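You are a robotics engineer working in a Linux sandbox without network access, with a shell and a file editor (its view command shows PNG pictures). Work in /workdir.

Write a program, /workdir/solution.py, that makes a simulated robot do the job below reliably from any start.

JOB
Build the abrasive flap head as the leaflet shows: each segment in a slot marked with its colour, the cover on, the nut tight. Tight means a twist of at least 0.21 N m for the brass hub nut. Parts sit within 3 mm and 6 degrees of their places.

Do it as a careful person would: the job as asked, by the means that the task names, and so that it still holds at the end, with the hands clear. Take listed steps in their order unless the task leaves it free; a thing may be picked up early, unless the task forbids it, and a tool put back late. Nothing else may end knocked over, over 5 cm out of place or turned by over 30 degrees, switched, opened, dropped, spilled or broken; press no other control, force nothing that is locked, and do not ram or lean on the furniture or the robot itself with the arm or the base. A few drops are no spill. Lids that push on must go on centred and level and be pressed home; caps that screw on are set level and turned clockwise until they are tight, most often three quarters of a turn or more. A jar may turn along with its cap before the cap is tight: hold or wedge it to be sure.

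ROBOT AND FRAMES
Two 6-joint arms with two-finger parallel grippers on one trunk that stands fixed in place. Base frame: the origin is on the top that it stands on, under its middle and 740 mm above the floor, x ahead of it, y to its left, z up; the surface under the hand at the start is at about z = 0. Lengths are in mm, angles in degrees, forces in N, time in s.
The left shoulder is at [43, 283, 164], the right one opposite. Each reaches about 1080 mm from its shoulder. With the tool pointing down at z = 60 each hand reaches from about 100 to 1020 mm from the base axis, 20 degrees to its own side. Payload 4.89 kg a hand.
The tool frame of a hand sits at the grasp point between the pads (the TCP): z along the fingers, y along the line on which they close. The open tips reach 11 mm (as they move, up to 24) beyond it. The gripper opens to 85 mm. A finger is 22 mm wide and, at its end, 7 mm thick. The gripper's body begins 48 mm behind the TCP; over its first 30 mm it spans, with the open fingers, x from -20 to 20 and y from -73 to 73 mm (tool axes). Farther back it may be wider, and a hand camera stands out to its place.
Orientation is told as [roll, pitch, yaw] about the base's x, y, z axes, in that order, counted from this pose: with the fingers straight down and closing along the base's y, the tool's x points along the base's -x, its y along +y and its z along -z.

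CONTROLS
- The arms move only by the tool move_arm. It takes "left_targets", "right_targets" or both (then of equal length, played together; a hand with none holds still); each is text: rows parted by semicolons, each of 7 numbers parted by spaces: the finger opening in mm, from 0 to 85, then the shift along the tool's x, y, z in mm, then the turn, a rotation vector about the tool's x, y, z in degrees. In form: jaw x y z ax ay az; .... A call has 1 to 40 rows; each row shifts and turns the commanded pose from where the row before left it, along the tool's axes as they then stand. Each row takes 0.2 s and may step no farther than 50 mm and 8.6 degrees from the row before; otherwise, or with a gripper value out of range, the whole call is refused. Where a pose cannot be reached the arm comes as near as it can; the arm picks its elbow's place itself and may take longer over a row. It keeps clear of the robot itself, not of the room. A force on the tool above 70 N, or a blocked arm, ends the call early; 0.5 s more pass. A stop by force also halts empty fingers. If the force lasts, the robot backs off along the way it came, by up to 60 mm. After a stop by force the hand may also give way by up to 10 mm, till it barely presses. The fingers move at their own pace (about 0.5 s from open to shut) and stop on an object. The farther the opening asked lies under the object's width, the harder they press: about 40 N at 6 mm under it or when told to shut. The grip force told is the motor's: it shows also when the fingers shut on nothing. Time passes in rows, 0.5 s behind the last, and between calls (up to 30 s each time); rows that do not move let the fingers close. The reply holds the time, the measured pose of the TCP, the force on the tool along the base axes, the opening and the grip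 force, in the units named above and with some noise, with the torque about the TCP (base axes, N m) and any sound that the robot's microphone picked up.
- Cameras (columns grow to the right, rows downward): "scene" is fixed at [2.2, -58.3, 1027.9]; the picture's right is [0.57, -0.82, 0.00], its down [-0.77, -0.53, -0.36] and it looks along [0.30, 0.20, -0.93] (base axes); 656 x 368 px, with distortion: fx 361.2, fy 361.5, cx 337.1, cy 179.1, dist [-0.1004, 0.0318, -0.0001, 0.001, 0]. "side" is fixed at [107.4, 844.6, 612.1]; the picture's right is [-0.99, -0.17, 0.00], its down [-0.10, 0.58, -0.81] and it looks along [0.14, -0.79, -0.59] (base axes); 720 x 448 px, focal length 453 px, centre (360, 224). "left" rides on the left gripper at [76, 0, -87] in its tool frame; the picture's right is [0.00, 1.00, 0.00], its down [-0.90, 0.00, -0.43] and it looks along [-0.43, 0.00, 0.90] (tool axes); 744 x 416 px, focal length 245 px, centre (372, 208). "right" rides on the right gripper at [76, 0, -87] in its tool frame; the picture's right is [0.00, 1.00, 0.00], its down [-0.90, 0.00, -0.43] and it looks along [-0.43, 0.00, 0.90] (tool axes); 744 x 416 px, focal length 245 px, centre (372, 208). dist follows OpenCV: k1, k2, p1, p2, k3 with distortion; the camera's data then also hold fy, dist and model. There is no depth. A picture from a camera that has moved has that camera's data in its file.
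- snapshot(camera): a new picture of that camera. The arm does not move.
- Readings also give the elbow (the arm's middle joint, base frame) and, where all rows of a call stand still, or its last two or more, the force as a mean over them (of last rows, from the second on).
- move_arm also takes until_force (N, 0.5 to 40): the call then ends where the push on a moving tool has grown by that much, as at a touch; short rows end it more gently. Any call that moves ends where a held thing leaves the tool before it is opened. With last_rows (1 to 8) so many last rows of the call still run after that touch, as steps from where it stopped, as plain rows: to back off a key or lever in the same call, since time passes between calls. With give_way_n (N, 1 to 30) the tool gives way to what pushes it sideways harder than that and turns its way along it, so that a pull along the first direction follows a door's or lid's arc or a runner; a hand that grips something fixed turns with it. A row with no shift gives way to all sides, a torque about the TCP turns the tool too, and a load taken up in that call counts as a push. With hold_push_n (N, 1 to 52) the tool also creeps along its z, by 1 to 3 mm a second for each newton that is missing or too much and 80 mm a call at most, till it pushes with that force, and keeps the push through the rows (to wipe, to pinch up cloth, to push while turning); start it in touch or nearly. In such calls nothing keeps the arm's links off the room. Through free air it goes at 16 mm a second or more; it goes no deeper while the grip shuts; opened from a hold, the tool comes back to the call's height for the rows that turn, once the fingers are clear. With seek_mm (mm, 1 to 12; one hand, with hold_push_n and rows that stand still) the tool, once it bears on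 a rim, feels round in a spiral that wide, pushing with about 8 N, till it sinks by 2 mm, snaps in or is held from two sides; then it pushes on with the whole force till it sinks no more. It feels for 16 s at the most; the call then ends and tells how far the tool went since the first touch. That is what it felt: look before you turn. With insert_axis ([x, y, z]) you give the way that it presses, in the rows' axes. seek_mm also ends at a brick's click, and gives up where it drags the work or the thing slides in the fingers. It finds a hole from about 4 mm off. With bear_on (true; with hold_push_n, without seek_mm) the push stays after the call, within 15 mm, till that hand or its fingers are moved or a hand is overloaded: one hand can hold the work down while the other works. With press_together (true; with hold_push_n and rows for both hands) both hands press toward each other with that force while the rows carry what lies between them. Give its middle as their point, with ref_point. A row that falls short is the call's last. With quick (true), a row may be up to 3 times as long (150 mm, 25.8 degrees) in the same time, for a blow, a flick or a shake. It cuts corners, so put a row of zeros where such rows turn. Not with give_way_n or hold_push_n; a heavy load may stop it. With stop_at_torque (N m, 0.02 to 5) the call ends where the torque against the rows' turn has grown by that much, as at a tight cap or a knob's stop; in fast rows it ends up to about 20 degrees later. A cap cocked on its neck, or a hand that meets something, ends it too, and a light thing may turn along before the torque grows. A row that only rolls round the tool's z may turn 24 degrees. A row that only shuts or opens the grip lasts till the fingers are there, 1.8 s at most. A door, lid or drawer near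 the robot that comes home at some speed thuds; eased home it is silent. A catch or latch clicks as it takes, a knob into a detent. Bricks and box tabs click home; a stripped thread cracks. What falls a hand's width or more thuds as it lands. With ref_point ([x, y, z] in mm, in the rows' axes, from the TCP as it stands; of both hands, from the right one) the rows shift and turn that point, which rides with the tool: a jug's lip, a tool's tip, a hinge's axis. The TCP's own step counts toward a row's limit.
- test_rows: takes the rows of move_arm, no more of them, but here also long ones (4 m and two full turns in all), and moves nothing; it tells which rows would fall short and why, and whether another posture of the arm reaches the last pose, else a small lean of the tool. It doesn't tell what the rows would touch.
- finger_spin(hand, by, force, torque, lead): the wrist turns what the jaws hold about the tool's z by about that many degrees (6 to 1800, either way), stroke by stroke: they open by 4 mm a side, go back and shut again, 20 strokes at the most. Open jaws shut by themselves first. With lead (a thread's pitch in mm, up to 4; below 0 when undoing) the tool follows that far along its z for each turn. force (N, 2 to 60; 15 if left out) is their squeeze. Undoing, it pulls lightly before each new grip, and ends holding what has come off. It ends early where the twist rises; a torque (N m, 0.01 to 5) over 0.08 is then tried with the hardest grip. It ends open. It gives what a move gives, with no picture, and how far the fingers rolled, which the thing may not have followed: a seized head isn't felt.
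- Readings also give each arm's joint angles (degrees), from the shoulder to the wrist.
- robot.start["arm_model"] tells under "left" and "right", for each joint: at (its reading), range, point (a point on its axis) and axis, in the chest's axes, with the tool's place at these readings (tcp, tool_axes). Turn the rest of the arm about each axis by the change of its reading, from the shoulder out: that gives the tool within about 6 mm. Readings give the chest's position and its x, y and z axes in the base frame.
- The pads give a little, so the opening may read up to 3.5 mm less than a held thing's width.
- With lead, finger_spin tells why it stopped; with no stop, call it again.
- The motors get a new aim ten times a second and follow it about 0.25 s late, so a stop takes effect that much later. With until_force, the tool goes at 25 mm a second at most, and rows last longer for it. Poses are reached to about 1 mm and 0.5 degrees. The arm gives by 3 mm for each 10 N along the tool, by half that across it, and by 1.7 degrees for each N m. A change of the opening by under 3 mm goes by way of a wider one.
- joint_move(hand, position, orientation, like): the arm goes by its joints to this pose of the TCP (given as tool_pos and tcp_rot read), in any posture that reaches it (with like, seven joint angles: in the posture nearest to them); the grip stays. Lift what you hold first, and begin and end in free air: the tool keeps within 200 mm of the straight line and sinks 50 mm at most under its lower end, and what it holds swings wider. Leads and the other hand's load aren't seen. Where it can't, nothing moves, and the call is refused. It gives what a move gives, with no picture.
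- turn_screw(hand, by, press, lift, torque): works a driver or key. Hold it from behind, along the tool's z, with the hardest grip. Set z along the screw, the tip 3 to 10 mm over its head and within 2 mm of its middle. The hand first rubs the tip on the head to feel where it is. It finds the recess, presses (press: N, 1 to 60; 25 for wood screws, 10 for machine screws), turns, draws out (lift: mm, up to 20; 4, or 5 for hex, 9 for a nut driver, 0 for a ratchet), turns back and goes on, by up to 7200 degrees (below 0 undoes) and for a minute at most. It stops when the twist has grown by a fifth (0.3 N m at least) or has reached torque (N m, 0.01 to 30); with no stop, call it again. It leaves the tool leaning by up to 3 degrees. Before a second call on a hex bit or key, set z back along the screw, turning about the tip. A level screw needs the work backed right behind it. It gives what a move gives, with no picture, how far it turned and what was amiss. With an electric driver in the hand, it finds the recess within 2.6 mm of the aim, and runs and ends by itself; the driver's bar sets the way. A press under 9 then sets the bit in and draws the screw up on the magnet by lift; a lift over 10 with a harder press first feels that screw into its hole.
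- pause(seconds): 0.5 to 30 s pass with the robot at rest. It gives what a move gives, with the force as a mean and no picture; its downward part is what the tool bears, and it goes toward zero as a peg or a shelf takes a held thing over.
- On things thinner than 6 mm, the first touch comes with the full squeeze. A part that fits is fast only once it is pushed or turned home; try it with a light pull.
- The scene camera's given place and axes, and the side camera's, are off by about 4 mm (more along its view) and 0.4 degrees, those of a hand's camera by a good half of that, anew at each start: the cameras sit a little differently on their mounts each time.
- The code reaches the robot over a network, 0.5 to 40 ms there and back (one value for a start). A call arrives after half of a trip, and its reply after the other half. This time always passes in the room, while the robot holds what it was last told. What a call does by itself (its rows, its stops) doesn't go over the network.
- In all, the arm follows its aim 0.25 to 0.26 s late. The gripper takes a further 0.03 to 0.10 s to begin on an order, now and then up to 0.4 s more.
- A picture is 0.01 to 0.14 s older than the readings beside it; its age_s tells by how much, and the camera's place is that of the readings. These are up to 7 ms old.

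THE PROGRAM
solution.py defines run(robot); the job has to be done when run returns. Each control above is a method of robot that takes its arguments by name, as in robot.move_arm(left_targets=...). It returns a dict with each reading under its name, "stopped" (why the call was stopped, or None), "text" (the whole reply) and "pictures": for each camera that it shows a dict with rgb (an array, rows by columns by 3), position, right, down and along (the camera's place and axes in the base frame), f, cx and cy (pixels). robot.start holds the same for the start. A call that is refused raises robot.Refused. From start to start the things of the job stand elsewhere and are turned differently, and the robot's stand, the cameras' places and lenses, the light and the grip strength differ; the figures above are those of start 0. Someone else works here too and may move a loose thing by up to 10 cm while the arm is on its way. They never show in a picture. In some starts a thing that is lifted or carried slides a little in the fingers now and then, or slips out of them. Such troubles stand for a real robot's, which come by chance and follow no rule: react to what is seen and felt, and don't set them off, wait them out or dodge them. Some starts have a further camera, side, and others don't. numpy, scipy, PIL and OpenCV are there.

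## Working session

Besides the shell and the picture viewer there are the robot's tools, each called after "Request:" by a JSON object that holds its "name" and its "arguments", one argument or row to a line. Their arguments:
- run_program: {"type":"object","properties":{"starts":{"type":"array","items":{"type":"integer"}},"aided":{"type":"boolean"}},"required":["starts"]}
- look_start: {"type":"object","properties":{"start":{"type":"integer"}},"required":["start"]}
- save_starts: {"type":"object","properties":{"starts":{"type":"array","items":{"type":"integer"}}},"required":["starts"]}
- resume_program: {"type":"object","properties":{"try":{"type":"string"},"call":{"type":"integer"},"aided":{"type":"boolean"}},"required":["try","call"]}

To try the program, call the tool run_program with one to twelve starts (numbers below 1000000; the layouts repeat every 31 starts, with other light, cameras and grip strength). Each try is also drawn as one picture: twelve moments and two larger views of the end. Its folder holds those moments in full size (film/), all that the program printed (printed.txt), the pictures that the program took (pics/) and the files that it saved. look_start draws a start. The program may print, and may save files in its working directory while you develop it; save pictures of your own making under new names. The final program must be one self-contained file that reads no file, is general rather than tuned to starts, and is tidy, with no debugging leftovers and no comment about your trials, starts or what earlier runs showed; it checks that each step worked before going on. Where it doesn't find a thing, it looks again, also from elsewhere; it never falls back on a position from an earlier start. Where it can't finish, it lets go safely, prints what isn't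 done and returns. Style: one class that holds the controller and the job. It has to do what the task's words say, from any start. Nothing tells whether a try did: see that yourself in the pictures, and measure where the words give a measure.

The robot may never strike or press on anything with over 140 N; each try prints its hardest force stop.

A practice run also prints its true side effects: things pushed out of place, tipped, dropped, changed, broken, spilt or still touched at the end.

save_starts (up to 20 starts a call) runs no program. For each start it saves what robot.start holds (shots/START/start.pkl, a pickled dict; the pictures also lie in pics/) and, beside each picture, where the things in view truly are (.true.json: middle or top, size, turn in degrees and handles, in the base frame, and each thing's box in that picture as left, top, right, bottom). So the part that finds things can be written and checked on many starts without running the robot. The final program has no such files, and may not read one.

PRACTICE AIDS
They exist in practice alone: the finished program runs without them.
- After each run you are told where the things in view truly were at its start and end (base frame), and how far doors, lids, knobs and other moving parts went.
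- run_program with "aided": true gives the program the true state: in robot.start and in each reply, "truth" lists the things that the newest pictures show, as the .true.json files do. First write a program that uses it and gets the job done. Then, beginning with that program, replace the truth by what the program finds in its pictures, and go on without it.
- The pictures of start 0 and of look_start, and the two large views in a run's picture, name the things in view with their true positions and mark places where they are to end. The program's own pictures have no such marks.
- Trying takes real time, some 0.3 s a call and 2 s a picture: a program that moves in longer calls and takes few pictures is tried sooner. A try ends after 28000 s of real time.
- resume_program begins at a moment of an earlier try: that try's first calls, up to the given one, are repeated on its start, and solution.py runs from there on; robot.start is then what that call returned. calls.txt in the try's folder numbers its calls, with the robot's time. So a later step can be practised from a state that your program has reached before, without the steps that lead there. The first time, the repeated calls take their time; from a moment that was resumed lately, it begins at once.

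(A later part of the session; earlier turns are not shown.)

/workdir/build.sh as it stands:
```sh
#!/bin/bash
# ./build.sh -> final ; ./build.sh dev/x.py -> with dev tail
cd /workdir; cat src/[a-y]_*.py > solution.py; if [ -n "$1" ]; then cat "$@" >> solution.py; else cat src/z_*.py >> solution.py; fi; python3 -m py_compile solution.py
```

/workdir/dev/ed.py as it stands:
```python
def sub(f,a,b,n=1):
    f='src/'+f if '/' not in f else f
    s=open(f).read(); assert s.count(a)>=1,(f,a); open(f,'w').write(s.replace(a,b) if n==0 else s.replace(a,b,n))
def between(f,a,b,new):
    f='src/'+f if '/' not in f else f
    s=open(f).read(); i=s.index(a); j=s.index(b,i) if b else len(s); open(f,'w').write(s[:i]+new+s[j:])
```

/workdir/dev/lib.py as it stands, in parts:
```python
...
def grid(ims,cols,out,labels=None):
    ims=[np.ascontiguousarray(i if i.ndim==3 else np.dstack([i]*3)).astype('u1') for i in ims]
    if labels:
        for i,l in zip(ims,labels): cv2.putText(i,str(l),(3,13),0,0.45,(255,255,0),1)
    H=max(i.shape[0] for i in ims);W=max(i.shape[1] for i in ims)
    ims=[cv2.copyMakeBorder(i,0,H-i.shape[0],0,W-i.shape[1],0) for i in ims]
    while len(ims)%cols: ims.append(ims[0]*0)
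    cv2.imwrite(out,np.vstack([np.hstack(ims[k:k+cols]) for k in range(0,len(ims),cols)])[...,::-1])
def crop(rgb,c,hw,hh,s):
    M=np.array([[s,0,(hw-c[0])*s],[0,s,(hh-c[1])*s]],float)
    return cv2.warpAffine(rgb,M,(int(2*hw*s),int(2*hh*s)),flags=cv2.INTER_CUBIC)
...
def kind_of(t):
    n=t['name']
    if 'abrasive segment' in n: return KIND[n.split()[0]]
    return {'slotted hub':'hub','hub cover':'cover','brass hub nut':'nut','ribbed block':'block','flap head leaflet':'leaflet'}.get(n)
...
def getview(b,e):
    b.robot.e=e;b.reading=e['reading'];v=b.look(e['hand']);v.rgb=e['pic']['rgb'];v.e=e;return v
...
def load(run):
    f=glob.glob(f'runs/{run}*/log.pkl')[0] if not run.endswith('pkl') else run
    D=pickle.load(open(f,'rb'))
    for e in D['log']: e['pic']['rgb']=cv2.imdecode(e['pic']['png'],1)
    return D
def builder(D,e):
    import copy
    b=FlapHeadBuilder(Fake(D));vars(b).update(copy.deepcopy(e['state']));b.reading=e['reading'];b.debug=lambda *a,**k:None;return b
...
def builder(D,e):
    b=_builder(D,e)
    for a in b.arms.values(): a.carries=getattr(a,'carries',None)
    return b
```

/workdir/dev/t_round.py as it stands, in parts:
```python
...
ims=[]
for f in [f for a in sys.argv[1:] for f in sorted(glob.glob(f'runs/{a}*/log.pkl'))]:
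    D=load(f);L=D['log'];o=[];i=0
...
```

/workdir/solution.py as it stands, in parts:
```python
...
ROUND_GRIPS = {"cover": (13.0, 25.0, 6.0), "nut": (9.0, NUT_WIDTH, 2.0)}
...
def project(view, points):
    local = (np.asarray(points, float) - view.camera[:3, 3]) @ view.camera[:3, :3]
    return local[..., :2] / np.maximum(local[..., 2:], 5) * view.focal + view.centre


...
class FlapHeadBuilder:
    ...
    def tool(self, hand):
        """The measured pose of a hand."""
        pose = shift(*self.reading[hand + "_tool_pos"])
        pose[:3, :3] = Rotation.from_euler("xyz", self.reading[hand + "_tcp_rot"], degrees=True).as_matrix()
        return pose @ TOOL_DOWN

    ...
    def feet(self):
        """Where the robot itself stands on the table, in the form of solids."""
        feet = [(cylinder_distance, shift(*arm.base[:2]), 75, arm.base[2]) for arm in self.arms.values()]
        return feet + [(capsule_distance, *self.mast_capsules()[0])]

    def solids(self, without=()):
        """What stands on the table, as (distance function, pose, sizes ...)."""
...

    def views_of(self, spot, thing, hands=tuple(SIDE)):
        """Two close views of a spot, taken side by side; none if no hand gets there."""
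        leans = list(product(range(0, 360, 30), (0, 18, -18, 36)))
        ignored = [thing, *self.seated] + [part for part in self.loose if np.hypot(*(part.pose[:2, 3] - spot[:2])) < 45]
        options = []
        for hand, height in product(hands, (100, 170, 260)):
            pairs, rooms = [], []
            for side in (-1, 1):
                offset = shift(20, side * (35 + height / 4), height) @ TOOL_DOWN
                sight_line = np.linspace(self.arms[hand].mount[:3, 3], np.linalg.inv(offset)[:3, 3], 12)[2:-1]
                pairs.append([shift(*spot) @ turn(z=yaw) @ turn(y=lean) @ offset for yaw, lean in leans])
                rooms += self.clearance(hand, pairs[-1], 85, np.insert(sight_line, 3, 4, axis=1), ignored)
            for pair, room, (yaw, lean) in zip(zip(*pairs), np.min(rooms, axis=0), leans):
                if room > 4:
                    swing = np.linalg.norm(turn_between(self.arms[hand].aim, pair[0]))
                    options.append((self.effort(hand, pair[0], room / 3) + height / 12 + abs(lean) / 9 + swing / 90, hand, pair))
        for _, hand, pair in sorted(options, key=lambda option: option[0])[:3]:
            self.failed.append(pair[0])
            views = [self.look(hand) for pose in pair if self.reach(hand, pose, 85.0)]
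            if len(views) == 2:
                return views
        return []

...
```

```bash
cd /workdir && cat src/i_job.py src/z_run.py
```

```text
    # ------------------------------------------------------------------ the job

    def set_aside(self, part):
        """Takes a part to the open table. Stands it upright there if it can, else lays it on its side."""
        known = part.kind not in COLOURS or self.is_upright(part) or abs(part.pose[2, 1]) > 0.6 and self.read_way_up(part)
        grasp = self.plan(part, self.free_places(part.kind, known, (part,)))
        if grasp:
            held = self.pick(part, grasp)
            if held:
                self.put_down(held, known)
        elif not self.push_clear(part) and distance(part.pose, self.hub) < 110:
            self.inspect_hub()
            self.move_hub(lambda: distance(part.pose, self.hub) > 130)

    def push_clear(self, part):
        """Pushes a part that cannot be gripped where it lies toward more room. Tells whether there was a way to."""
        spheres = LOAD_SPHERES[part.kind]
        points, radii = place(part.pose, spheres[:, :3]), spheres[:, 3]
        middle, height = points.mean(0), max(3.0, points[:, 2].min() - 3)
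        solids = self.solids((part,)) + self.feet()
        options = []
        for direction in range(0, 360, 15):
            way = place(turn(z=direction), (1, 0, 0))
            gaps = [gap(part.kind, shift(*far * way) @ part.pose, solids) for far in range(0, 51, 10)]
            if min(gaps) < min(gaps[0], 0) - 1:
                continue
            behind = shift(*middle[:2], height) @ turn(z=direction) @ shift(((points - middle) @ way - radii).min() - 14)
            for hand, lean, facing in product(SIDE, (0, -20, 20, -40, 40), (0, 90, 180, 270)):
                start = behind @ shift(-max(0, lean) / 4) @ turn(y=lean) @ turn(z=facing) @ TOOL_DOWN @ shift(z=-tip_reach(0))
                start = raised(start, height - self.lowest(hand, start, 0))
                poses = [shift(*far * way + up * UP) @ start for far in (0, 18, 36, 55) for up in (0, 30, 90)]
                room = np.min(self.clearance(hand, poses, 0, NO_LOAD, (part,)))
                if room > 2:
                    options.append((self.effort(hand, start, room) + abs(lean) / 5 - min(gaps[-1], 40), hand, start, way))
        if options:
            _, hand, start, way = min(options, key=lambda option: option[0])
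            self.failed.append(start)
            self.debug("push", _, hand, start[:3, 3], start[:3, 2], way)
            if self.reach(hand, raised(start, 45), 0.0) and not self.touches(hand, start, 4):
                self.touches(hand, shift(*55 * way) @ start, 6)
                self.glide(hand, shift(*-4 * way) @ self.arms[hand].aim)
                part.pose, part.measured = shift(*(self.tool(hand) - start)[:2, 3]) @ part.pose, False
        return bool(options)

    def has_room(self, kind, without=()):
        """Whether a hand that points down could put a part of this kind on the hub."""
        middle, width = (0.0, 2 * HALF_FLAP[1]) if kind in COLOURS else ROUND_GRIPS[kind][:2]
        grip = np.linalg.inv(shift(z=middle + tip_reach(width) - 8) @ TOOL_DOWN)
        return any(self.best_target(hand, grip, width, self.hub_places(kind, without), without) for hand in SIDE)

    def make_room(self, kind):
        """Clears away what lies in the way of a part of this kind, or else moves the hub."""
        near = sorted((part for part in self.loose if distance(part.pose, self.hub) < 150),
                      key=lambda part: (not self.has_room(kind, (part,)), distance(part.pose, self.hub)))
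        self.debug("make room", kind, [part.kind for part in near])
        if near and self.has_room(kind, near):
            part = self.examine(near[0])
            if part and not self.has_room(kind):
                self.set_aside(part)
        else:
            self.inspect_hub()
            if not self.has_room(kind, near):
                self.move_hub(lambda: self.has_room(kind, near))

    def move_hub(self, is_good):
        """Slides and turns the hub by its stud, as little as is needed for its place to pass the test."""
        start, height = self.hub, (NUT_SEAT if self.covered else HUB_TOP) + 3 + tip_reach(8)
        moves = sorted(product((0, 20, 45, 80), range(0, 360, 45), (0, 25, -25, 60, -60, 100, -100)),
                       key=lambda move: move[0] + abs(move[2]))
        for far, direction, angle in (move for move in moves if move[0] or not move[1]):
            way = straight(start, shift(*place(turn(z=direction), (far, 0, 0))) @ start @ turn(z=angle), 8, 6)
            middles = np.array([start] + way)[:, :3, 3] + 10 * UP
            gaps = np.min([function(middles, *shape) for function, *shape in self.solids(("hub",))], axis=0)
            self.hub = way[-1]
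            serves = gaps.min() >= min(gaps[0], 76) and is_good()
            self.hub = start
            for hand, yaw in product(SIDE, range(0, 360, 30)) if serves else ():
                poses = [pose @ shift(z=height) @ turn(z=yaw) @ TOOL_DOWN for pose in [start] + way]
                room = np.min(self.clearance(hand, poses + [raised(pose, 45) for pose in poses], 30, NO_LOAD, ("hub",)))
                if room > 8 and self.reach(hand, raised(poses[0], 40), 30.0) and self.close_on(hand, poses[0], 8):
                    self.debug("move hub", far, direction, angle, hand, yaw)
                    self.follow(hand, [raised(pose, 2) for pose in poses] + poses[-1:])
                    self.let_go(hand, 20)
                    self.hub = way[-1]
                    self.inspect_hub()
                    return

    def fit_part(self, kind):
        """One go at putting a part on the hub. If it lies badly or has no room, sets that right instead."""
        if not self.has_room(kind):
            self.make_room(kind)
            return
        part = self.locate(kind)
        if part is None:
            return
        grasp = self.is_upright(part) and self.plan(part, self.hub_places(kind, (part,)), True, 5 if kind == "nut" else 35)
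        if not grasp:
            self.set_aside(part)
            return
        held = self.pick(part, grasp)
        if held is None:
            return
        place_on_hub = self.bring_over_hub(held)
        if place_on_hub is None or not self.lower(held, place_on_hub, *ENTRIES[kind]):
            self.put_down(held)
            return
        self.let_go(held.hand)
        if kind in COLOURS:
            slot = min(range(SLOTS), key=lambda slot: distance(self.hub @ seat(slot), place_on_hub))
            self.seated[slot] = seat(slot)
            self.unconfirmed.add(slot)
        self.inspect_hub()

    def crooked_slots(self):
        return [slot for slot, pose in self.seated.items()
                if distance(seat(slot), pose) > 2.6 or abs(heading(relative(seat(slot), pose))) > 4]

    def press_home(self, slot):
        """Takes hold of a segment that sits askew or high in its slot, sets it straight and pushes it down."""
        self.straightenings[slot] += 1
        self.inspect_hub()
        if slot not in self.crooked_slots():
            return
        part, home = Record(kind=colour_of(slot), pose=self.hub @ self.seated.pop(slot)), self.hub @ seat(slot)
        grasp = self.plan(part, [(0, home)], True, 20)
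        self.seated[slot] = relative(self.hub, part.pose)
        if grasp is None:
            guess = min(self.loose, key=lambda other: distance(other.pose, home), default=None)
            other = guess and distance(guess.pose, home) < 100 and self.examine(guess)
            if other:
                self.set_aside(other)
        elif self.reach(grasp.hand, grasp.pose @ shift(z=-45), 24.0) and self.close_on(grasp.hand, grasp.pose, grasp.width):
            goal = home @ relative(part.pose, grasp.pose)
            self.glide(grasp.hand, raised(goal, max(0, (part.pose - home)[2, 3])), 2)
            self.touches(grasp.hand, raised(goal, -5), 10, 2)
            self.let_go(grasp.hand)
        self.inspect_hub()

    def nut_grasp(self, angle=0.0):
        return self.hub @ shift(z=self.nut_height + NUT_GRIP_HEIGHT) @ TOOL_DOWN @ turn(z=angle)

    def longest_stroke(self):
        """The hand that can turn the nut farthest in one go, the pose from which, and by how much."""
        poses = [self.nut_grasp(angle) for angle in range(0, 360, 8)]
        strokes = []
        for hand in SIDE:
            rooms = [self.clearance(hand, [raised(pose, up) for pose in poses], 50, NO_LOAD, ("hub",)) for up in (-10, 40)]
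            blocked = np.append(np.tile(np.min(rooms, axis=(0, 1)) < 5, 2), True)
            strokes += [(min(8 * blocked[first:].argmax() - 8, 296), -self.effort(hand, pose, 50), hand, pose)
                        for first, pose in enumerate(poses)]
        angle, _, hand, pose = max(strokes, key=lambda stroke: stroke[:2])
        return hand, pose, angle

    def approach_nut(self, hand, start):
        """Brings a hand to the nut and grips it. Tells whether that worked."""
        self.failed.append(start)
        return self.reach(hand, raised(start, 40), NUT_WIDTH + 14) and self.close_on(hand, start, NUT_WIDTH)

    def turn_nut(self, hand, start, angle, step, **options):
        """One clockwise stroke and back with open fingers. Gives how far it went and whether the twist stopped it."""
        arm = self.arms[hand]
        if arm.jaw > 0:
            self.settle(hand, start)
            self.set_jaw(hand, 0)
        before = self.reading[hand + "_joint angles"][-1]
        if self.holds(hand, NUT_WIDTH):
            self.follow(hand, [arm.aim @ turn(z=at) for at in (0, 0, *range(0, angle + 1, step))], **options)
        turned = abs(self.reading[hand + "_joint angles"][-1] - before)
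        resisted = "torque" in (self.reading["stopped"] or "") and distance(self.tool(hand), start) < 6
        self.debug("stroke", options, turned, resisted, self.tool(hand)[:3, 3] - start[:3, 3], self.reading[hand + "_ft_force"], self.reading[hand + "_wrist_torque"], self.opening(hand), self.reading[OTHER[hand] + "_ft_force"], truth=hand)
        self.set_jaw(hand, NUT_WIDTH + 14)
        arm.aim, rows = self.tool(hand), int(turned // 23) + 1
        self.follow(hand, [arm.aim @ turn(z=-turned * row / rows) for row in range(1, rows + 1)])
        return turned, resisted

    def run_nut_down(self):
        """Turns the nut, stroke by stroke, till it bears on the cover."""
        hand, start, stroke = self.longest_stroke()
        way, gone = self.nut_height - NUT_SEAT, 0.0
        if stroke >= 40 and self.approach_nut(hand, start):
            while gone < way + 1.5:
                turned, resisted = self.turn_nut(hand, raised(start, -min(gone, way)), stroke, 8, hold_push_n=5, stop_at_torque=SNUG_TORQUE)
                gone += THREAD_PITCH * turned / 360
                if turned < 30 or resisted and gone > way - 1.5:
                    break
        self.inspect_hub()
        self.snug = gone > 0 and self.nut_height is not None and self.nut_height < NUT_SEAT + 2.5

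    def steadying_plans(self):
        """Ways for one hand to turn the nut while the other presses on a segment: (hand, its pose, the other's pose)."""
        plans = []
        for hand, slot, aside in product(SIDE, range(SLOTS), (0, -25, 25)):
            stroke = [self.nut_grasp(angle - aside - 360 / SLOTS * slot) for angle in (-30, 0, 30)]
            presses = [self.hub @ slot_frame(slot) @ shift(48, 0, PLATE_TOP + 2 * HALF_FLAP[2]) @ turn(z=aside) @ turn(y=slant)
                       @ turn(z=180) @ TOOL_DOWN @ shift(-11, 0, -tip_reach(0)) for slant in (45, 52, 58)]
            room = np.min(self.clearance(hand, stroke + [raised(stroke[0], 40)], 50, NO_LOAD, ("hub",)))
            if room < 5:
                continue
            poses = presses + [raised(press, 10) @ shift(z=-70) for press in presses]
            rooms = [*self.clearance(OTHER[hand], poses, 0, NO_LOAD, ("hub",))]
            rooms += [self.clearance(OTHER[hand], poses, 0, NO_LOAD, ("hub",), pose)[0] + 22 for pose in stroke]
            for press, free in zip(presses, np.minimum(room, np.reshape(rooms, (-1, len(presses))).min(0))):
                if free > 4:
                    cost = self.effort(hand, stroke[0], room) + self.effort(OTHER[hand], press, free / 3) + abs(aside) / 10
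                    plans.append((cost, hand, stroke[0], press))
        return [plan[1:] for plan in sorted(plans, key=lambda plan: plan[0])]

    def rest_on_hub(self, hand, press):
        """Lays the shut fingers on a segment. Tells whether they met it."""
        if not self.travel(hand, raised(press, 10) @ shift(z=-70), 0.0):
            return False
        self.settle(hand, raised(press, 10))
        return self.touches(hand, raised(press, -8), 5, 2) and distance(self.tool(hand), press) < 5

    def bear_down(self, hand):
        """Lets the fingers that lie on the hub press it to the table. Tells whether they do."""
        for _ in range(5):
            self.rest(hand, 3)
            missing = 20 - self.reading[hand + "_ft_force"][2]
            if missing < 5:
                return True
            self.glide(hand, raised(self.arms[hand].aim, -missing / 6), 1)
        return False

    def tighten(self):
        """Tightens the nut while the other hand holds the hub; where that has no room, by pressing on the nut instead."""
        hand, start, press = next(iter(self.steadying_plans()), (*self.longest_stroke()[:2], None))
        helper, stops = OTHER[hand], 0
        if self.approach_nut(hand, start):
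            steadied = press is not None and self.rest_on_hub(helper, press)
            for torque in FIRM_TORQUES:
                steadied = steadied and self.bear_down(helper)
                stops += self.turn_nut(hand, start, 60, 2, stop_at_torque=torque, **({} if steadied else {"hold_push_n": 6}))[1]
                if stops == 3:
                    break
            if press is not None and distance(self.arms[helper].aim, press) < 70:
                self.glide(helper, raised(press, 10))
                self.glide(helper, raised(press, 10) @ shift(z=-70))
            self.park(helper)
        self.inspect_hub()
        self.snug = self.tight = stops > 0 and self.nut_height is not None and self.nut_height < NUT_SEAT + 2.5

    def prepare(self):
        """Finds the hub and the parts, and how the cameras sit."""
        self.survey()
        for hand, arm in self.arms.items():
            arm.calibrated = arm.calibrated or self.hub is not None and self.calibrate(hand)

    def steps(self):
        """What is left to do, in order, as (words, method, arguments ...)."""
        steps = [("find the hub", self.prepare)] * (not all(arm.calibrated for arm in self.arms.values()))
        crooked = [(f"set a {colour_of(slot)} segment straight", self.press_home, slot) for slot in self.crooked_slots()]
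        steps += [step for step in crooked if self.straightenings[step[2]] < 5]
        steps += [(f"put a {colour} segment in", self.fit_part, colour) for colour in COLOURS for _ in self.empty_slots(colour)]
        steps += [("put the cover on", self.fit_part, "cover")] * (not self.covered)
        steps += [("put the nut on", self.fit_part, "nut")] * (self.nut_height is None)
        steps += [("run the nut down", self.run_nut_down)] * (not self.snug)
        steps += [("tighten the nut", self.tighten)] * (not self.tight)
        return steps + [step for step in crooked if step not in steps]

    def build(self):
        for hand in SIDE:
            self.glide(hand, raised(self.arms[hand].aim, max(0, 400 - self.arms[hand].aim[2, 3])), 40)
        fewest, goes = len(self.steps()), 0
        while self.steps() and goes < MOST_GOES:
            _, method, *arguments = self.steps()[0]
            self.debug("STEP", _, goes)
            try:
                if goes in range(5, MOST_GOES, 3):
                    self.survey()
                method(*arguments)
            except RuntimeError as trouble:
                if any(arm.carries for arm in self.arms.values()):
                    raise
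                print("Looking again:", trouble)
                self.survey()
                self.inspect_hub()
            goes += 1
            if len(self.steps()) < fewest:
                fewest, goes = len(self.steps()), 0
                self.failed, self.missing, self.searches = [], None, 0

    def work(self):
        """Does the job as far as it can be done, and takes the hands away."""
        try:
            self.build()
        except (RuntimeError, self.robot.Refused) as trouble:
            print("Stopped:", trouble)
        for hand, arm in self.arms.items():
            if arm.carries:
                self.touches(hand, raised(arm.aim, -self.lowest(hand, arm.aim)), 3)
            if arm.jaw == 0:
                self.let_go(hand)
            self.park(hand)
        print("Not done: " + ", ".join(step[0] for step in self.steps()) if self.steps() else "The flap head is built.")


def run(robot):
    FlapHeadBuilder(robot).work()
```

```bash
cd /workdir && cat src/d_kin.py; cat dev/lib.py
```

```text
    # ------------------------------------------------------------------ the arms' geometry

    def tool(self, hand):
        """The measured pose of a hand."""
        pose = shift(*self.reading[hand + "_tool_pos"])
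        pose[:3, :3] = Rotation.from_euler("xyz", self.reading[hand + "_tcp_rot"], degrees=True).as_matrix()
        return pose @ TOOL_DOWN

    def opening(self, hand):
        return self.reading[hand + "_grip_width"]

    @staticmethod
    def park_pose(hand):
        return shift(380, -290 * SIDE[hand], 520) @ TOOL_DOWN

    def posture(self, hand, poses):
        """Inverse kinematics, elbow up: the joint angles and the links as capsules, for many poses."""
        side, base = SIDE[hand], self.arms[hand].base
        x, z = poses[:, :3, 0], poses[:, :3, 2]
        wrist = poses[:, :3, 3] - TOOL_LENGTH * z
        east, north = (wrist - base).T[:2]
        pan = np.arctan2(north, east) - side * np.arcsin(np.minimum(WRIST_OFFSET / np.hypot(east, north), 1))
        out = np.column_stack([np.cos(pan), np.sin(pan), 0 * pan])
        across = side * np.cross(UP, out)
        link = -side * unit(np.cross(across, z))
        knee = wrist - WRIST_LINK * link
        far, high = dot(knee - base, out), knee[:, 2] - base[2]
        cosine = (far ** 2 + high ** 2 - UPPER_ARM ** 2 - FOREARM ** 2) / (2 * UPPER_ARM * FOREARM)
        bend = np.arccos(np.clip(cosine, -1, 1))
        lean = np.arctan2(far, high) - np.arctan2(FOREARM * np.sin(bend), UPPER_ARM + FOREARM * np.cos(bend))
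        angles = [side * pan, lean, bend, lean + bend + np.arctan2(link[:, 2], dot(link, out)),
                  np.arccos(np.clip(dot(across, z), -1, 1)),
                  side * np.arctan2(dot(np.cross(x, link), z), -dot(link, x))]
        elbow = base + UPPER_ARM * (np.sin(lean)[:, None] * out + np.cos(lean)[:, None] * UP)
        foot = base + 0 * out
        links = [(foot - 150 * UP, foot - 140 * UP, 75), (foot - 100 * UP, foot + 20 * UP, 62),
                 (base + 38 * across, base + 158 * across, 60), (base + 138 * across, elbow + 138 * across, 54),
                 (elbow + 27 * across, elbow + 147 * across, 68), (elbow + 7 * across, knee - 127 * across, 40),
                 (knee - 147 * across, knee - 7 * across, 44), (knee - 10 * link, wrist + 10 * link, 44),
                 (wrist - 20 * z, wrist + 125 * z, 41)]
        return Record(angles=np.degrees(np.column_stack(angles)), links=links, wrist_link=link)

    @staticmethod
    def gripper_spheres(jaw):
        """The gripper and its camera as spheres (x, y, z, radius) in the tool frame; the camera's come last."""
        tip, half = tip_reach(jaw), jaw / 2
        finger = [(x, half + 3.5, tip - z, 3.5) for x in (-7.5, 0, 7.5) for z in (3.5, 11, 20, 30)]
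        finger += [(x, half + y, tip - 1, 1) for x in (-10, 10) for y in (1, 6)]
        finger += [(0, half + 7, tip - z, 7) for z in (13, 24, 35)]
        finger += [(x, half + 12, tip - 50, 11) for x in (-9, 9)]
        finger += [(0, half + 20, tip - 56, 12), (0, 52 + jaw / 10, -68 - jaw / 10, 13)]
        finger += [(0, 12, -78, 21), (0, 35, -78, 21), (-42, 6, -95, 16), (-42, 6, -107, 16)]
        finger = np.array(finger, float)
        return np.vstack([finger, finger * [1, -1, 1, 1], [(55, 0, -112, 12), (81, 0, -99, 18)]])

    def robot_capsules(self, hand, pose):
        """An arm with its hand as capsules, for one pose."""
        capsules = [(a[0], b[0], radius) for a, b, radius in self.posture(hand, pose[None]).links]
        half = self.opening(hand) / 2
        parts = [((0, -50, -75), (0, 50, -75), 23), ((-42, 0, -100), (81, 0, -100), 20)]
        parts += [((0, s * (half + 14), -50), (0, s * (half + 4), 8), 14) for s in (-1, 1)]
        return capsules + [(place(pose, a), place(pose, b), radius) for a, b, radius in parts]

    @staticmethod
    def mast_capsules():
        return [(np.array([0.0, 0, 0]), np.array([0.0, 0, 22]), 54), (np.array([10.0, 0, 60]), np.array([-190.0, 0, 860]), 18)]

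    def feet(self):
        """Where the robot itself stands on the table, in the form of solids."""
        feet = [(cylinder_distance, shift(*arm.base[:2]), 75, arm.base[2]) for arm in self.arms.values()]
        return feet + [(capsule_distance, *self.mast_capsules()[0])]

    def solids(self, without=()):
        """What stands on the table, as (distance function, pose, sizes ...)."""
        found = [(box_distance, *MAST_PLATE)]
        if self.leaflet is not None:
            board = self.leaflet @ turn(y=LEAFLET_LEAN) @ shift(46, 0, LEAFLET_HEIGHT / 2)
            found.append((box_distance, board, (50, LEAFLET_WIDTH / 2 + 8, LEAFLET_HEIGHT / 2 + 8)))
        for block in self.blocks:
            found.append((box_distance, block.pose, (block.length / 2, 35, 12)))
            found.append((box_distance, block.pose, (block.length / 2 - 8, 29, 20)))
        if self.hub is not None and "hub" not in without:
            sizes = [(55, PLATE_TOP), (31, HUB_TOP), (4, STUD_TOP)] + [(29, HUB_TOP + 4), (16, STUD_TOP + 12)] * self.covered
            found += [(cylinder_distance, self.hub, *size) for size in sizes]
            found += [(box_distance, self.hub @ pose, HALF_FLAP) for slot, pose in self.seated.items()
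                      if slot not in without]
        for part in self.loose:
            if any(part is other for other in without):
                continue
            if part.kind == "cover":
                found += [(cylinder_distance, part.pose, 31, 5), (cylinder_distance, part.pose, 15, COVER_HEIGHT)]
            elif part.kind == "nut":
                found.append((cylinder_distance, part.pose, 18, NUT_HEIGHT))
            elif part.measured:
                found.append((box_distance, part.pose @ shift(-9), HALF_FLAP + (9, 0, 0)))
            else:
                found.append((cylinder_distance, shift(*part.pose[:2, 3]), 36, 45))
        return found

    def clearance(self, hand, poses, jaw=None, load=None, without=(), other=None):
        """For each pose, the room that the arm has to the robot (negative where it cannot reach), and to all else.

        The other arm counts as parked, unless its pose is given.
        """
        arm, poses = self.arms[hand], np.reshape(poses, (-1, 4, 4))
        posture = self.posture(hand, poses)
        spheres = np.vstack([self.gripper_spheres(self.opening(hand) if jaw is None else jaw),
                             arm.load if load is None else load])
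        points = [np.einsum("nij,kj->nki", poses[:, :3, :3], spheres[:, :3]) + poses[:, None, :3, 3]]
        radii = [spheres[:, 3]]
        for (a, b, radius), count in zip(posture.links[:1:-1], (6, 5, 5, 10, 4, 9, 4)):
            points.append(np.linspace(a, b, count, axis=1))
            radii.append(np.full(count, radius))
        hand_end, wrist_end, forearm_end = np.cumsum([len(group) for group in radii])[[1, 3, 4]]
        points, radii = np.concatenate(points, axis=1), np.concatenate(radii)
        guarded = radii + np.where(radii < 10.5, 18, 32)  # the controller keeps this far from the robot's own links

        def room(sizes, function, *shape):
            return (function(points[:, :len(sizes)], *shape) - sizes).min(1)

        other = self.park_pose(OTHER[hand]) if other is None else other
        robot = [room(guarded, capsule_distance, *capsule) for capsule in self.robot_capsules(OTHER[hand], other)]
        robot += [room(radii + 12, capsule_distance, *capsule) for capsule in self.mast_capsules()]
        robot += [room(guarded[:wrist_end], capsule_distance, a[:, None], b[:, None], radius)
                  for a, b, radius in posture.links[:4]]
        slack = np.minimum(posture.angles - arm.limits[:, 0], arm.limits[:, 1] - posture.angles) - (3, 3, 10, 3, 0, 3)
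        slack[:, 4] = 68 - np.abs(posture.angles[:, 4] - 90)
        robot.append(3 * slack.min(1))
        padded = (radii + 30 * (np.arange(len(radii)) >= hand_end))[:forearm_end]  # the joints' housings stand out
        things = [room(padded, *solid) for solid in self.solids(without)]
        things.append((points[:, :forearm_end, 2] - padded + np.where(padded < 8, 10, -6)).min(1))
        return np.min(robot, axis=0), np.min(things, axis=0)

    def lowest(self, hand, pose, jaw=None):
        """The height of the lowest point of the hand and its load."""
        spheres = np.vstack([self.gripper_spheres(self.opening(hand) if jaw is None else jaw), self.arms[hand].load])
        return float((place(pose, spheres[:, :3])[:, 2] - spheres[:, 3]).min())

    def aloft(self, hand, pose):
        """The pose, raised as far as is needed to pass over the things on the table."""
        return raised(pose, max(0.0, TRAVEL_HEIGHT + NUT_HEIGHT * self.covered - self.lowest(hand, pose, 20)))

    def sweep(self, hand, a, b):
        """Poses on the straight line from a (left out) to b, with the wrist turning the way that its range allows."""
        rolls = self.posture(hand, np.array([a, b])).angles[:, 5]
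        t = np.linspace(0, 1, 241)[:, None]
        poses = np.tile(np.eye(4), (len(t), 1, 1))
        poses[:, :3, 3] = (1 - t) * a[:3, 3] + t * b[:3, 3]
        z = poses[:, :3, 2] = unit((1 - t) * a[:3, 2] + t * b[:3, 2])
        link = self.posture(hand, poses).wrist_link
        roll = SIDE[hand] * np.radians((1 - t) * rolls[0] + t * rolls[1])
        poses[:, :3, 0] = -np.cos(roll) * link - np.sin(roll) * np.cross(z, link)
        poses[:, :3, 1] = np.cross(z, poses[:, :3, 0])
        cosines = (np.einsum("nij,nij->n", poses[1:, :3, :3], poses[:-1, :3, :3]) - 1) / 2
        rows = np.maximum(np.degrees(np.arccos(np.clip(cosines, -1, 1))) / 7, distance(a, b) / len(cosines) / 42).cumsum()
        count = max(1, int(np.ceil(rows[-1])))
        return list(poses[1 + np.searchsorted(rows, rows[-1] * np.arange(1, count) / count)]) + [b]

    def route(self, hand, goal, margin):
        """The shortest free way to the goal through a few way points, or None."""
        start, other = self.arms[hand].aim, self.arms[OTHER[hand]].aim
        nodes = [start, goal]
        for end in (start, goal):
            upright = shift(*end[:3, 3]) @ turn(z=heading(end @ TOOL_DOWN)) @ TOOL_DOWN
            inward = shift(*100 * unit(np.array([300.0, 0.0]) - end[:2, 3]))
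            nodes += [raised(end, 90), raised(end, 220), inward @ end, raised(inward @ upright, 60)]
            nodes += [shift(*np.subtract(via, end[:3, 3])) @ upright for via in ((300, 0, 180), (330, end[1, 3], 330))]
        nodes += [shift(300, y, z) @ turn(z=40 * SIDE[hand]) @ TOOL_DOWN for y in (-130, 130) for z in (180, 380)]
        rooms = np.array(self.clearance(hand, nodes, other=other))
        needed = np.array([[margin], [margin + 14.0]]) + 0 * rooms
        needed[:, :2] = np.minimum(needed[:, :2], rooms[:, :2] - 1)
        usable = (rooms >= needed).all(0)
        rolls = self.posture(hand, np.array(nodes)).angles[:, 5]
        costs = np.array([[distance(a, b) for a in nodes] for b in nodes])
        costs = (np.hypot(costs, 5 * (rolls - rolls[:, None])) + 60) * np.outer(usable, usable)
        legs = {}
        while True:
            before = dijkstra(costs, indices=0, return_predecessors=True)[1]
            if before[1] < 0:
                return None
            chain = [1]
            while chain[0] != 0:
                chain.insert(0, before[chain[0]])
            for i, j in zip(chain, chain[1:]):
                if (i, j) not in legs:
                    leg = self.sweep(hand, nodes[i], nodes[j])
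                    dense = leg + [(a + b) / 2 for a, b in zip([nodes[i]] + leg, leg)]
                    if (np.min(self.clearance(hand, dense, other=other), axis=1) < needed[:, [i, j]].min(1)).any():
                        costs[i, j] = costs[j, i] = 0
                        break
                    legs[i, j] = leg
            else:
                return [pose for step in zip(chain, chain[1:]) for pose in legs[step] + legs[step][-1:]]

import pickle,glob,cv2,numpy as np,sys,os,time
sys.path.insert(0,'/workdir')
np.set_printoptions(precision=2,suppress=True,linewidth=200)
def logs(pat='runs/*/log.pkl',first=9):
    return [f for f in sorted(glob.glob(pat)) if int(f.split('/')[1][:3])>=first]
def grid(ims,cols,out,labels=None):
    ims=[np.ascontiguousarray(i if i.ndim==3 else np.dstack([i]*3)).astype('u1') for i in ims]
    if labels:
        for i,l in zip(ims,labels): cv2.putText(i,str(l),(3,13),0,0.45,(255,255,0),1)
    H=max(i.shape[0] for i in ims);W=max(i.shape[1] for i in ims)
    ims=[cv2.copyMakeBorder(i,0,H-i.shape[0],0,W-i.shape[1],0) for i in ims]
    while len(ims)%cols: ims.append(ims[0]*0)
    cv2.imwrite(out,np.vstack([np.hstack(ims[k:k+cols]) for k in range(0,len(ims),cols)])[...,::-1])
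def crop(rgb,c,hw,hh,s):
    M=np.array([[s,0,(hw-c[0])*s],[0,s,(hh-c[1])*s]],float)
    return cv2.warpAffine(rgb,M,(int(2*hw*s),int(2*hh*s)),flags=cv2.INTER_CUBIC)
def pproj(pic,P):
    q=(np.array(P,float)-pic['position'])@np.array([pic['right'],pic['down'],pic['along']]).T
    return q[...,:2]/q[...,2:]*pic['f']+[pic['cx']-.5,pic['cy']-.5]
def seg_pose(t):
    T=shift(*t['centre'])@turn(z=t['yaw'])@turn(x=t['tilt'] if t['tilt']>60 else 0)
    if t['tilt']==0 and t['centre'][2]==20: T[2,3]=19.5
    return T@shift(9)
KIND={'coarse':'red','medium':'green','fine':'blue'}
def kind_of(t):
    n=t['name']
    if 'abrasive segment' in n: return KIND[n.split()[0]]
    return {'slotted hub':'hub','hub cover':'cover','brass hub nut':'nut','ribbed block':'block','flap head leaflet':'leaflet'}.get(n)
def all_truth(D):
    T={}
    for e in [D['start']]+D['log']:
        for t in e['truth']:
            if kind_of(t): T[(t['name'],round(t['centre'][0]/1),round(t['centre'][1]/1))]=t
    return list(T.values())
class Fake:
    def __init__(s,D): s.start=D['start'];s.e=None
    def snapshot(s,camera): return {'pictures':{camera:s.e['pic']}}
def getview(b,e):
    b.robot.e=e;b.reading=e['reading'];v=b.look(e['hand']);v.rgb=e['pic']['rgb'];v.e=e;return v
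def wrap(a,p=360): return (a+p/2)%p-p/2
def overlay(v):
    im=v.rgb.copy();im[v.hidden>0]=im[v.hidden>0]*.6+np.array([70,0,70]);return im
def load(run):
    f=glob.glob(f'runs/{run}*/log.pkl')[0] if not run.endswith('pkl') else run
    D=pickle.load(open(f,'rb'))
    for e in D['log']: e['pic']['rgb']=cv2.imdecode(e['pic']['png'],1)
    return D
def builder(D,e):
    import copy
    b=FlapHeadBuilder(Fake(D));vars(b).update(copy.deepcopy(e['state']));b.reading=e['reading'];b.debug=lambda *a,**k:None;return b
_builder=builder
def builder(D,e):
    b=_builder(D,e)
    for a in b.arms.values(): a.carries=getattr(a,'carries',None)
    return b
```

```bash
cd /workdir && cat > dev/t_round2.py <<'EOF'
# collect view pairs of round parts for quick tuning
exec(open('dev/lib.py').read())
from solution import *
cases=[]
for f in [f for a in sys.argv[1:] for f in sorted(glob.glob(f'runs/{a}*/log.pkl'))]:
    D=load(f);L=D['log'];i=0
    while i<len(L)-1:
        if not (L[i]['tag']==L[i+1]['tag'] and L[i]['tag'][1]=='views_of'): i+=1;continue
        b=builder(D,L[i]);vs=[getview(b,e) for e in L[i:i+2]]
        mid=np.mean([v.tool[:3,3]+v.tool[:3,2]*(18-v.tool[2,3])/v.tool[2,2] for v in vs],axis=0)
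        for t in L[i]['truth'] or []:
            k=kind_of(t)
            if k not in ROUND_GRIPS or np.hypot(*(t['centre']-mid)[:2])>110 or np.hypot(*(t['centre']-b.hub[:3,3])[:2])<3: continue
            b.loose=[p for p in b.loose if p.kind!=k]
            pre=getview(builder(D,L[i+2]),L[i+2]) if i+2<len(L) and L[i+2]['tag'][1]=='pick' else None
            def slim(v):
                return v and Record(**{**{a:x for a,x in vars(v).items() if a not in ('e','masks')},'layers':{a:np.float16(v.layers[a]) for a in ('light','dark','nut','brass','ratio')}})
            cases.append(dict(name=f[5:-8].replace('start','')+':%d'%i,kind=k,truth=t,views=[slim(v) for v in vs],pre=slim(pre),solids=b.solids()+b.feet(),off=np.hypot(*(t['centre']-mid)[:2])))
        i+=2
pickle.dump(cases,open('/tmp/round.pkl','wb'));print(len(cases))
import collections;print(collections.Counter((c['kind'],c['truth']['tilt'],c['truth']['centre'][2]) for c in cases))
EOF
./build.sh dev/tail.py && time python3 dev/t_round2.py 023 026 027 028 029; ls -la /tmp/round.pkl; free -g
```

```text
-rw-r--r-- 1 agent agent 811873549 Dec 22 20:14 /tmp/round.pkl
               total        used        free      shared  buff/cache   available
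Mem:               3           0           3           0           0           3
Swap:              0           0           0bash:  7142 Killed                     python3 dev/t_round2.py 023 026 027 028 029

real	0m49.978s
user	0m45.520s
sys	0m4.226s
```

```bash
cd /workdir && rm /tmp/round.pkl && mkdir -p /tmp/round && python3 - <<'EOF'
exec(open('dev/ed.py').read())
sub('dev/t_round2.py',"cases.append(dict(name","c=(dict(name")
sub('dev/t_round2.py',"        i+=2\n","            pickle.dump(c,open('/tmp/round/%s_%s_%d_%d.pkl'%(k,c['name'],t['tilt'],t['centre'][2]),'wb'));cases.append(dict(kind=k,truth=t))\n        i+=2\n")
sub('dev/t_round2.py',"pickle.dump(cases,open('/tmp/round.pkl','wb'));","")
EOF
time python3 dev/t_round2.py 023 026 027 028 029; du -sh /tmp/round; df -h /tmp /workdir
```

```text
209
Counter({('nut', 0, 9.0): 66, ('cover', 0, 8.0): 49, ('nut', 180, 9.0): 44, ('cover', 180, 8.0): 9, ('cover', 2, 57.0): 9, ('cover', 0, 58.0): 8, ('nut', 90, 16.0): 7, ('cover', 66, 29.0): 4, ('cover', 42, 25.0): 4, ('cover', 14, 14.0): 2, ('cover', 2, 58.0): 2, ('nut', 90, 15.0): 2, ('nut', 41, 13.0): 1, ('cover', 166, 11.0): 1, ('cover', 144, 14.0): 1})
2.5G	/tmp/round
Filesystem      Size  Used Avail Use% Mounted on
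/dev/vda        252G  9.8G   72G  13% /
/dev/vda        252G  9.8G   72G  13% /
real	0m46.134s
user	0m43.653s
sys	0m2.909s
```

```bash
cd /workdir && cat > dev/rlib.py <<'EOF'
exec(open('dev/lib.py').read())
from solution import *
import solution
def cases(pat):
    for f in sorted(glob.glob('/tmp/round/'+pat+'.pkl')):
        c=pickle.load(open(f,'rb'))
        for v in c['views']+[c['pre']]:
            if v: v.layers={a:np.float32(x) for a,x in v.layers.items()}
        yield Record(**c)
EOF
cat > /tmp/a.py <<'EOF'
exec(open('dev/rlib.py').read())
ims=[];lab=[]
for pat,step in (('nut*_90_*',1),('nut*_41_*',1),('nut*_180_*',4)):
  for c in list(cases(pat))[::step] if step==1 else (c for i,c in enumerate(cases(pat)) if i%step==0):
    v=c.pre or c.views[0]
    p=project(v,c.truth['centre']);d=np.linalg.norm(v.camera[:3,3]-c.truth['centre']);h=26*v.focal/d
    ims.append(crop(v.rgb,p,h,h,100/h)[:198,:198]);lab.append(c.name+' %d'%c.truth['tilt'])
grid(ims,7,'v_x.png',lab)
EOF
python3 /tmp/a.py
```

```text
(no output)
```

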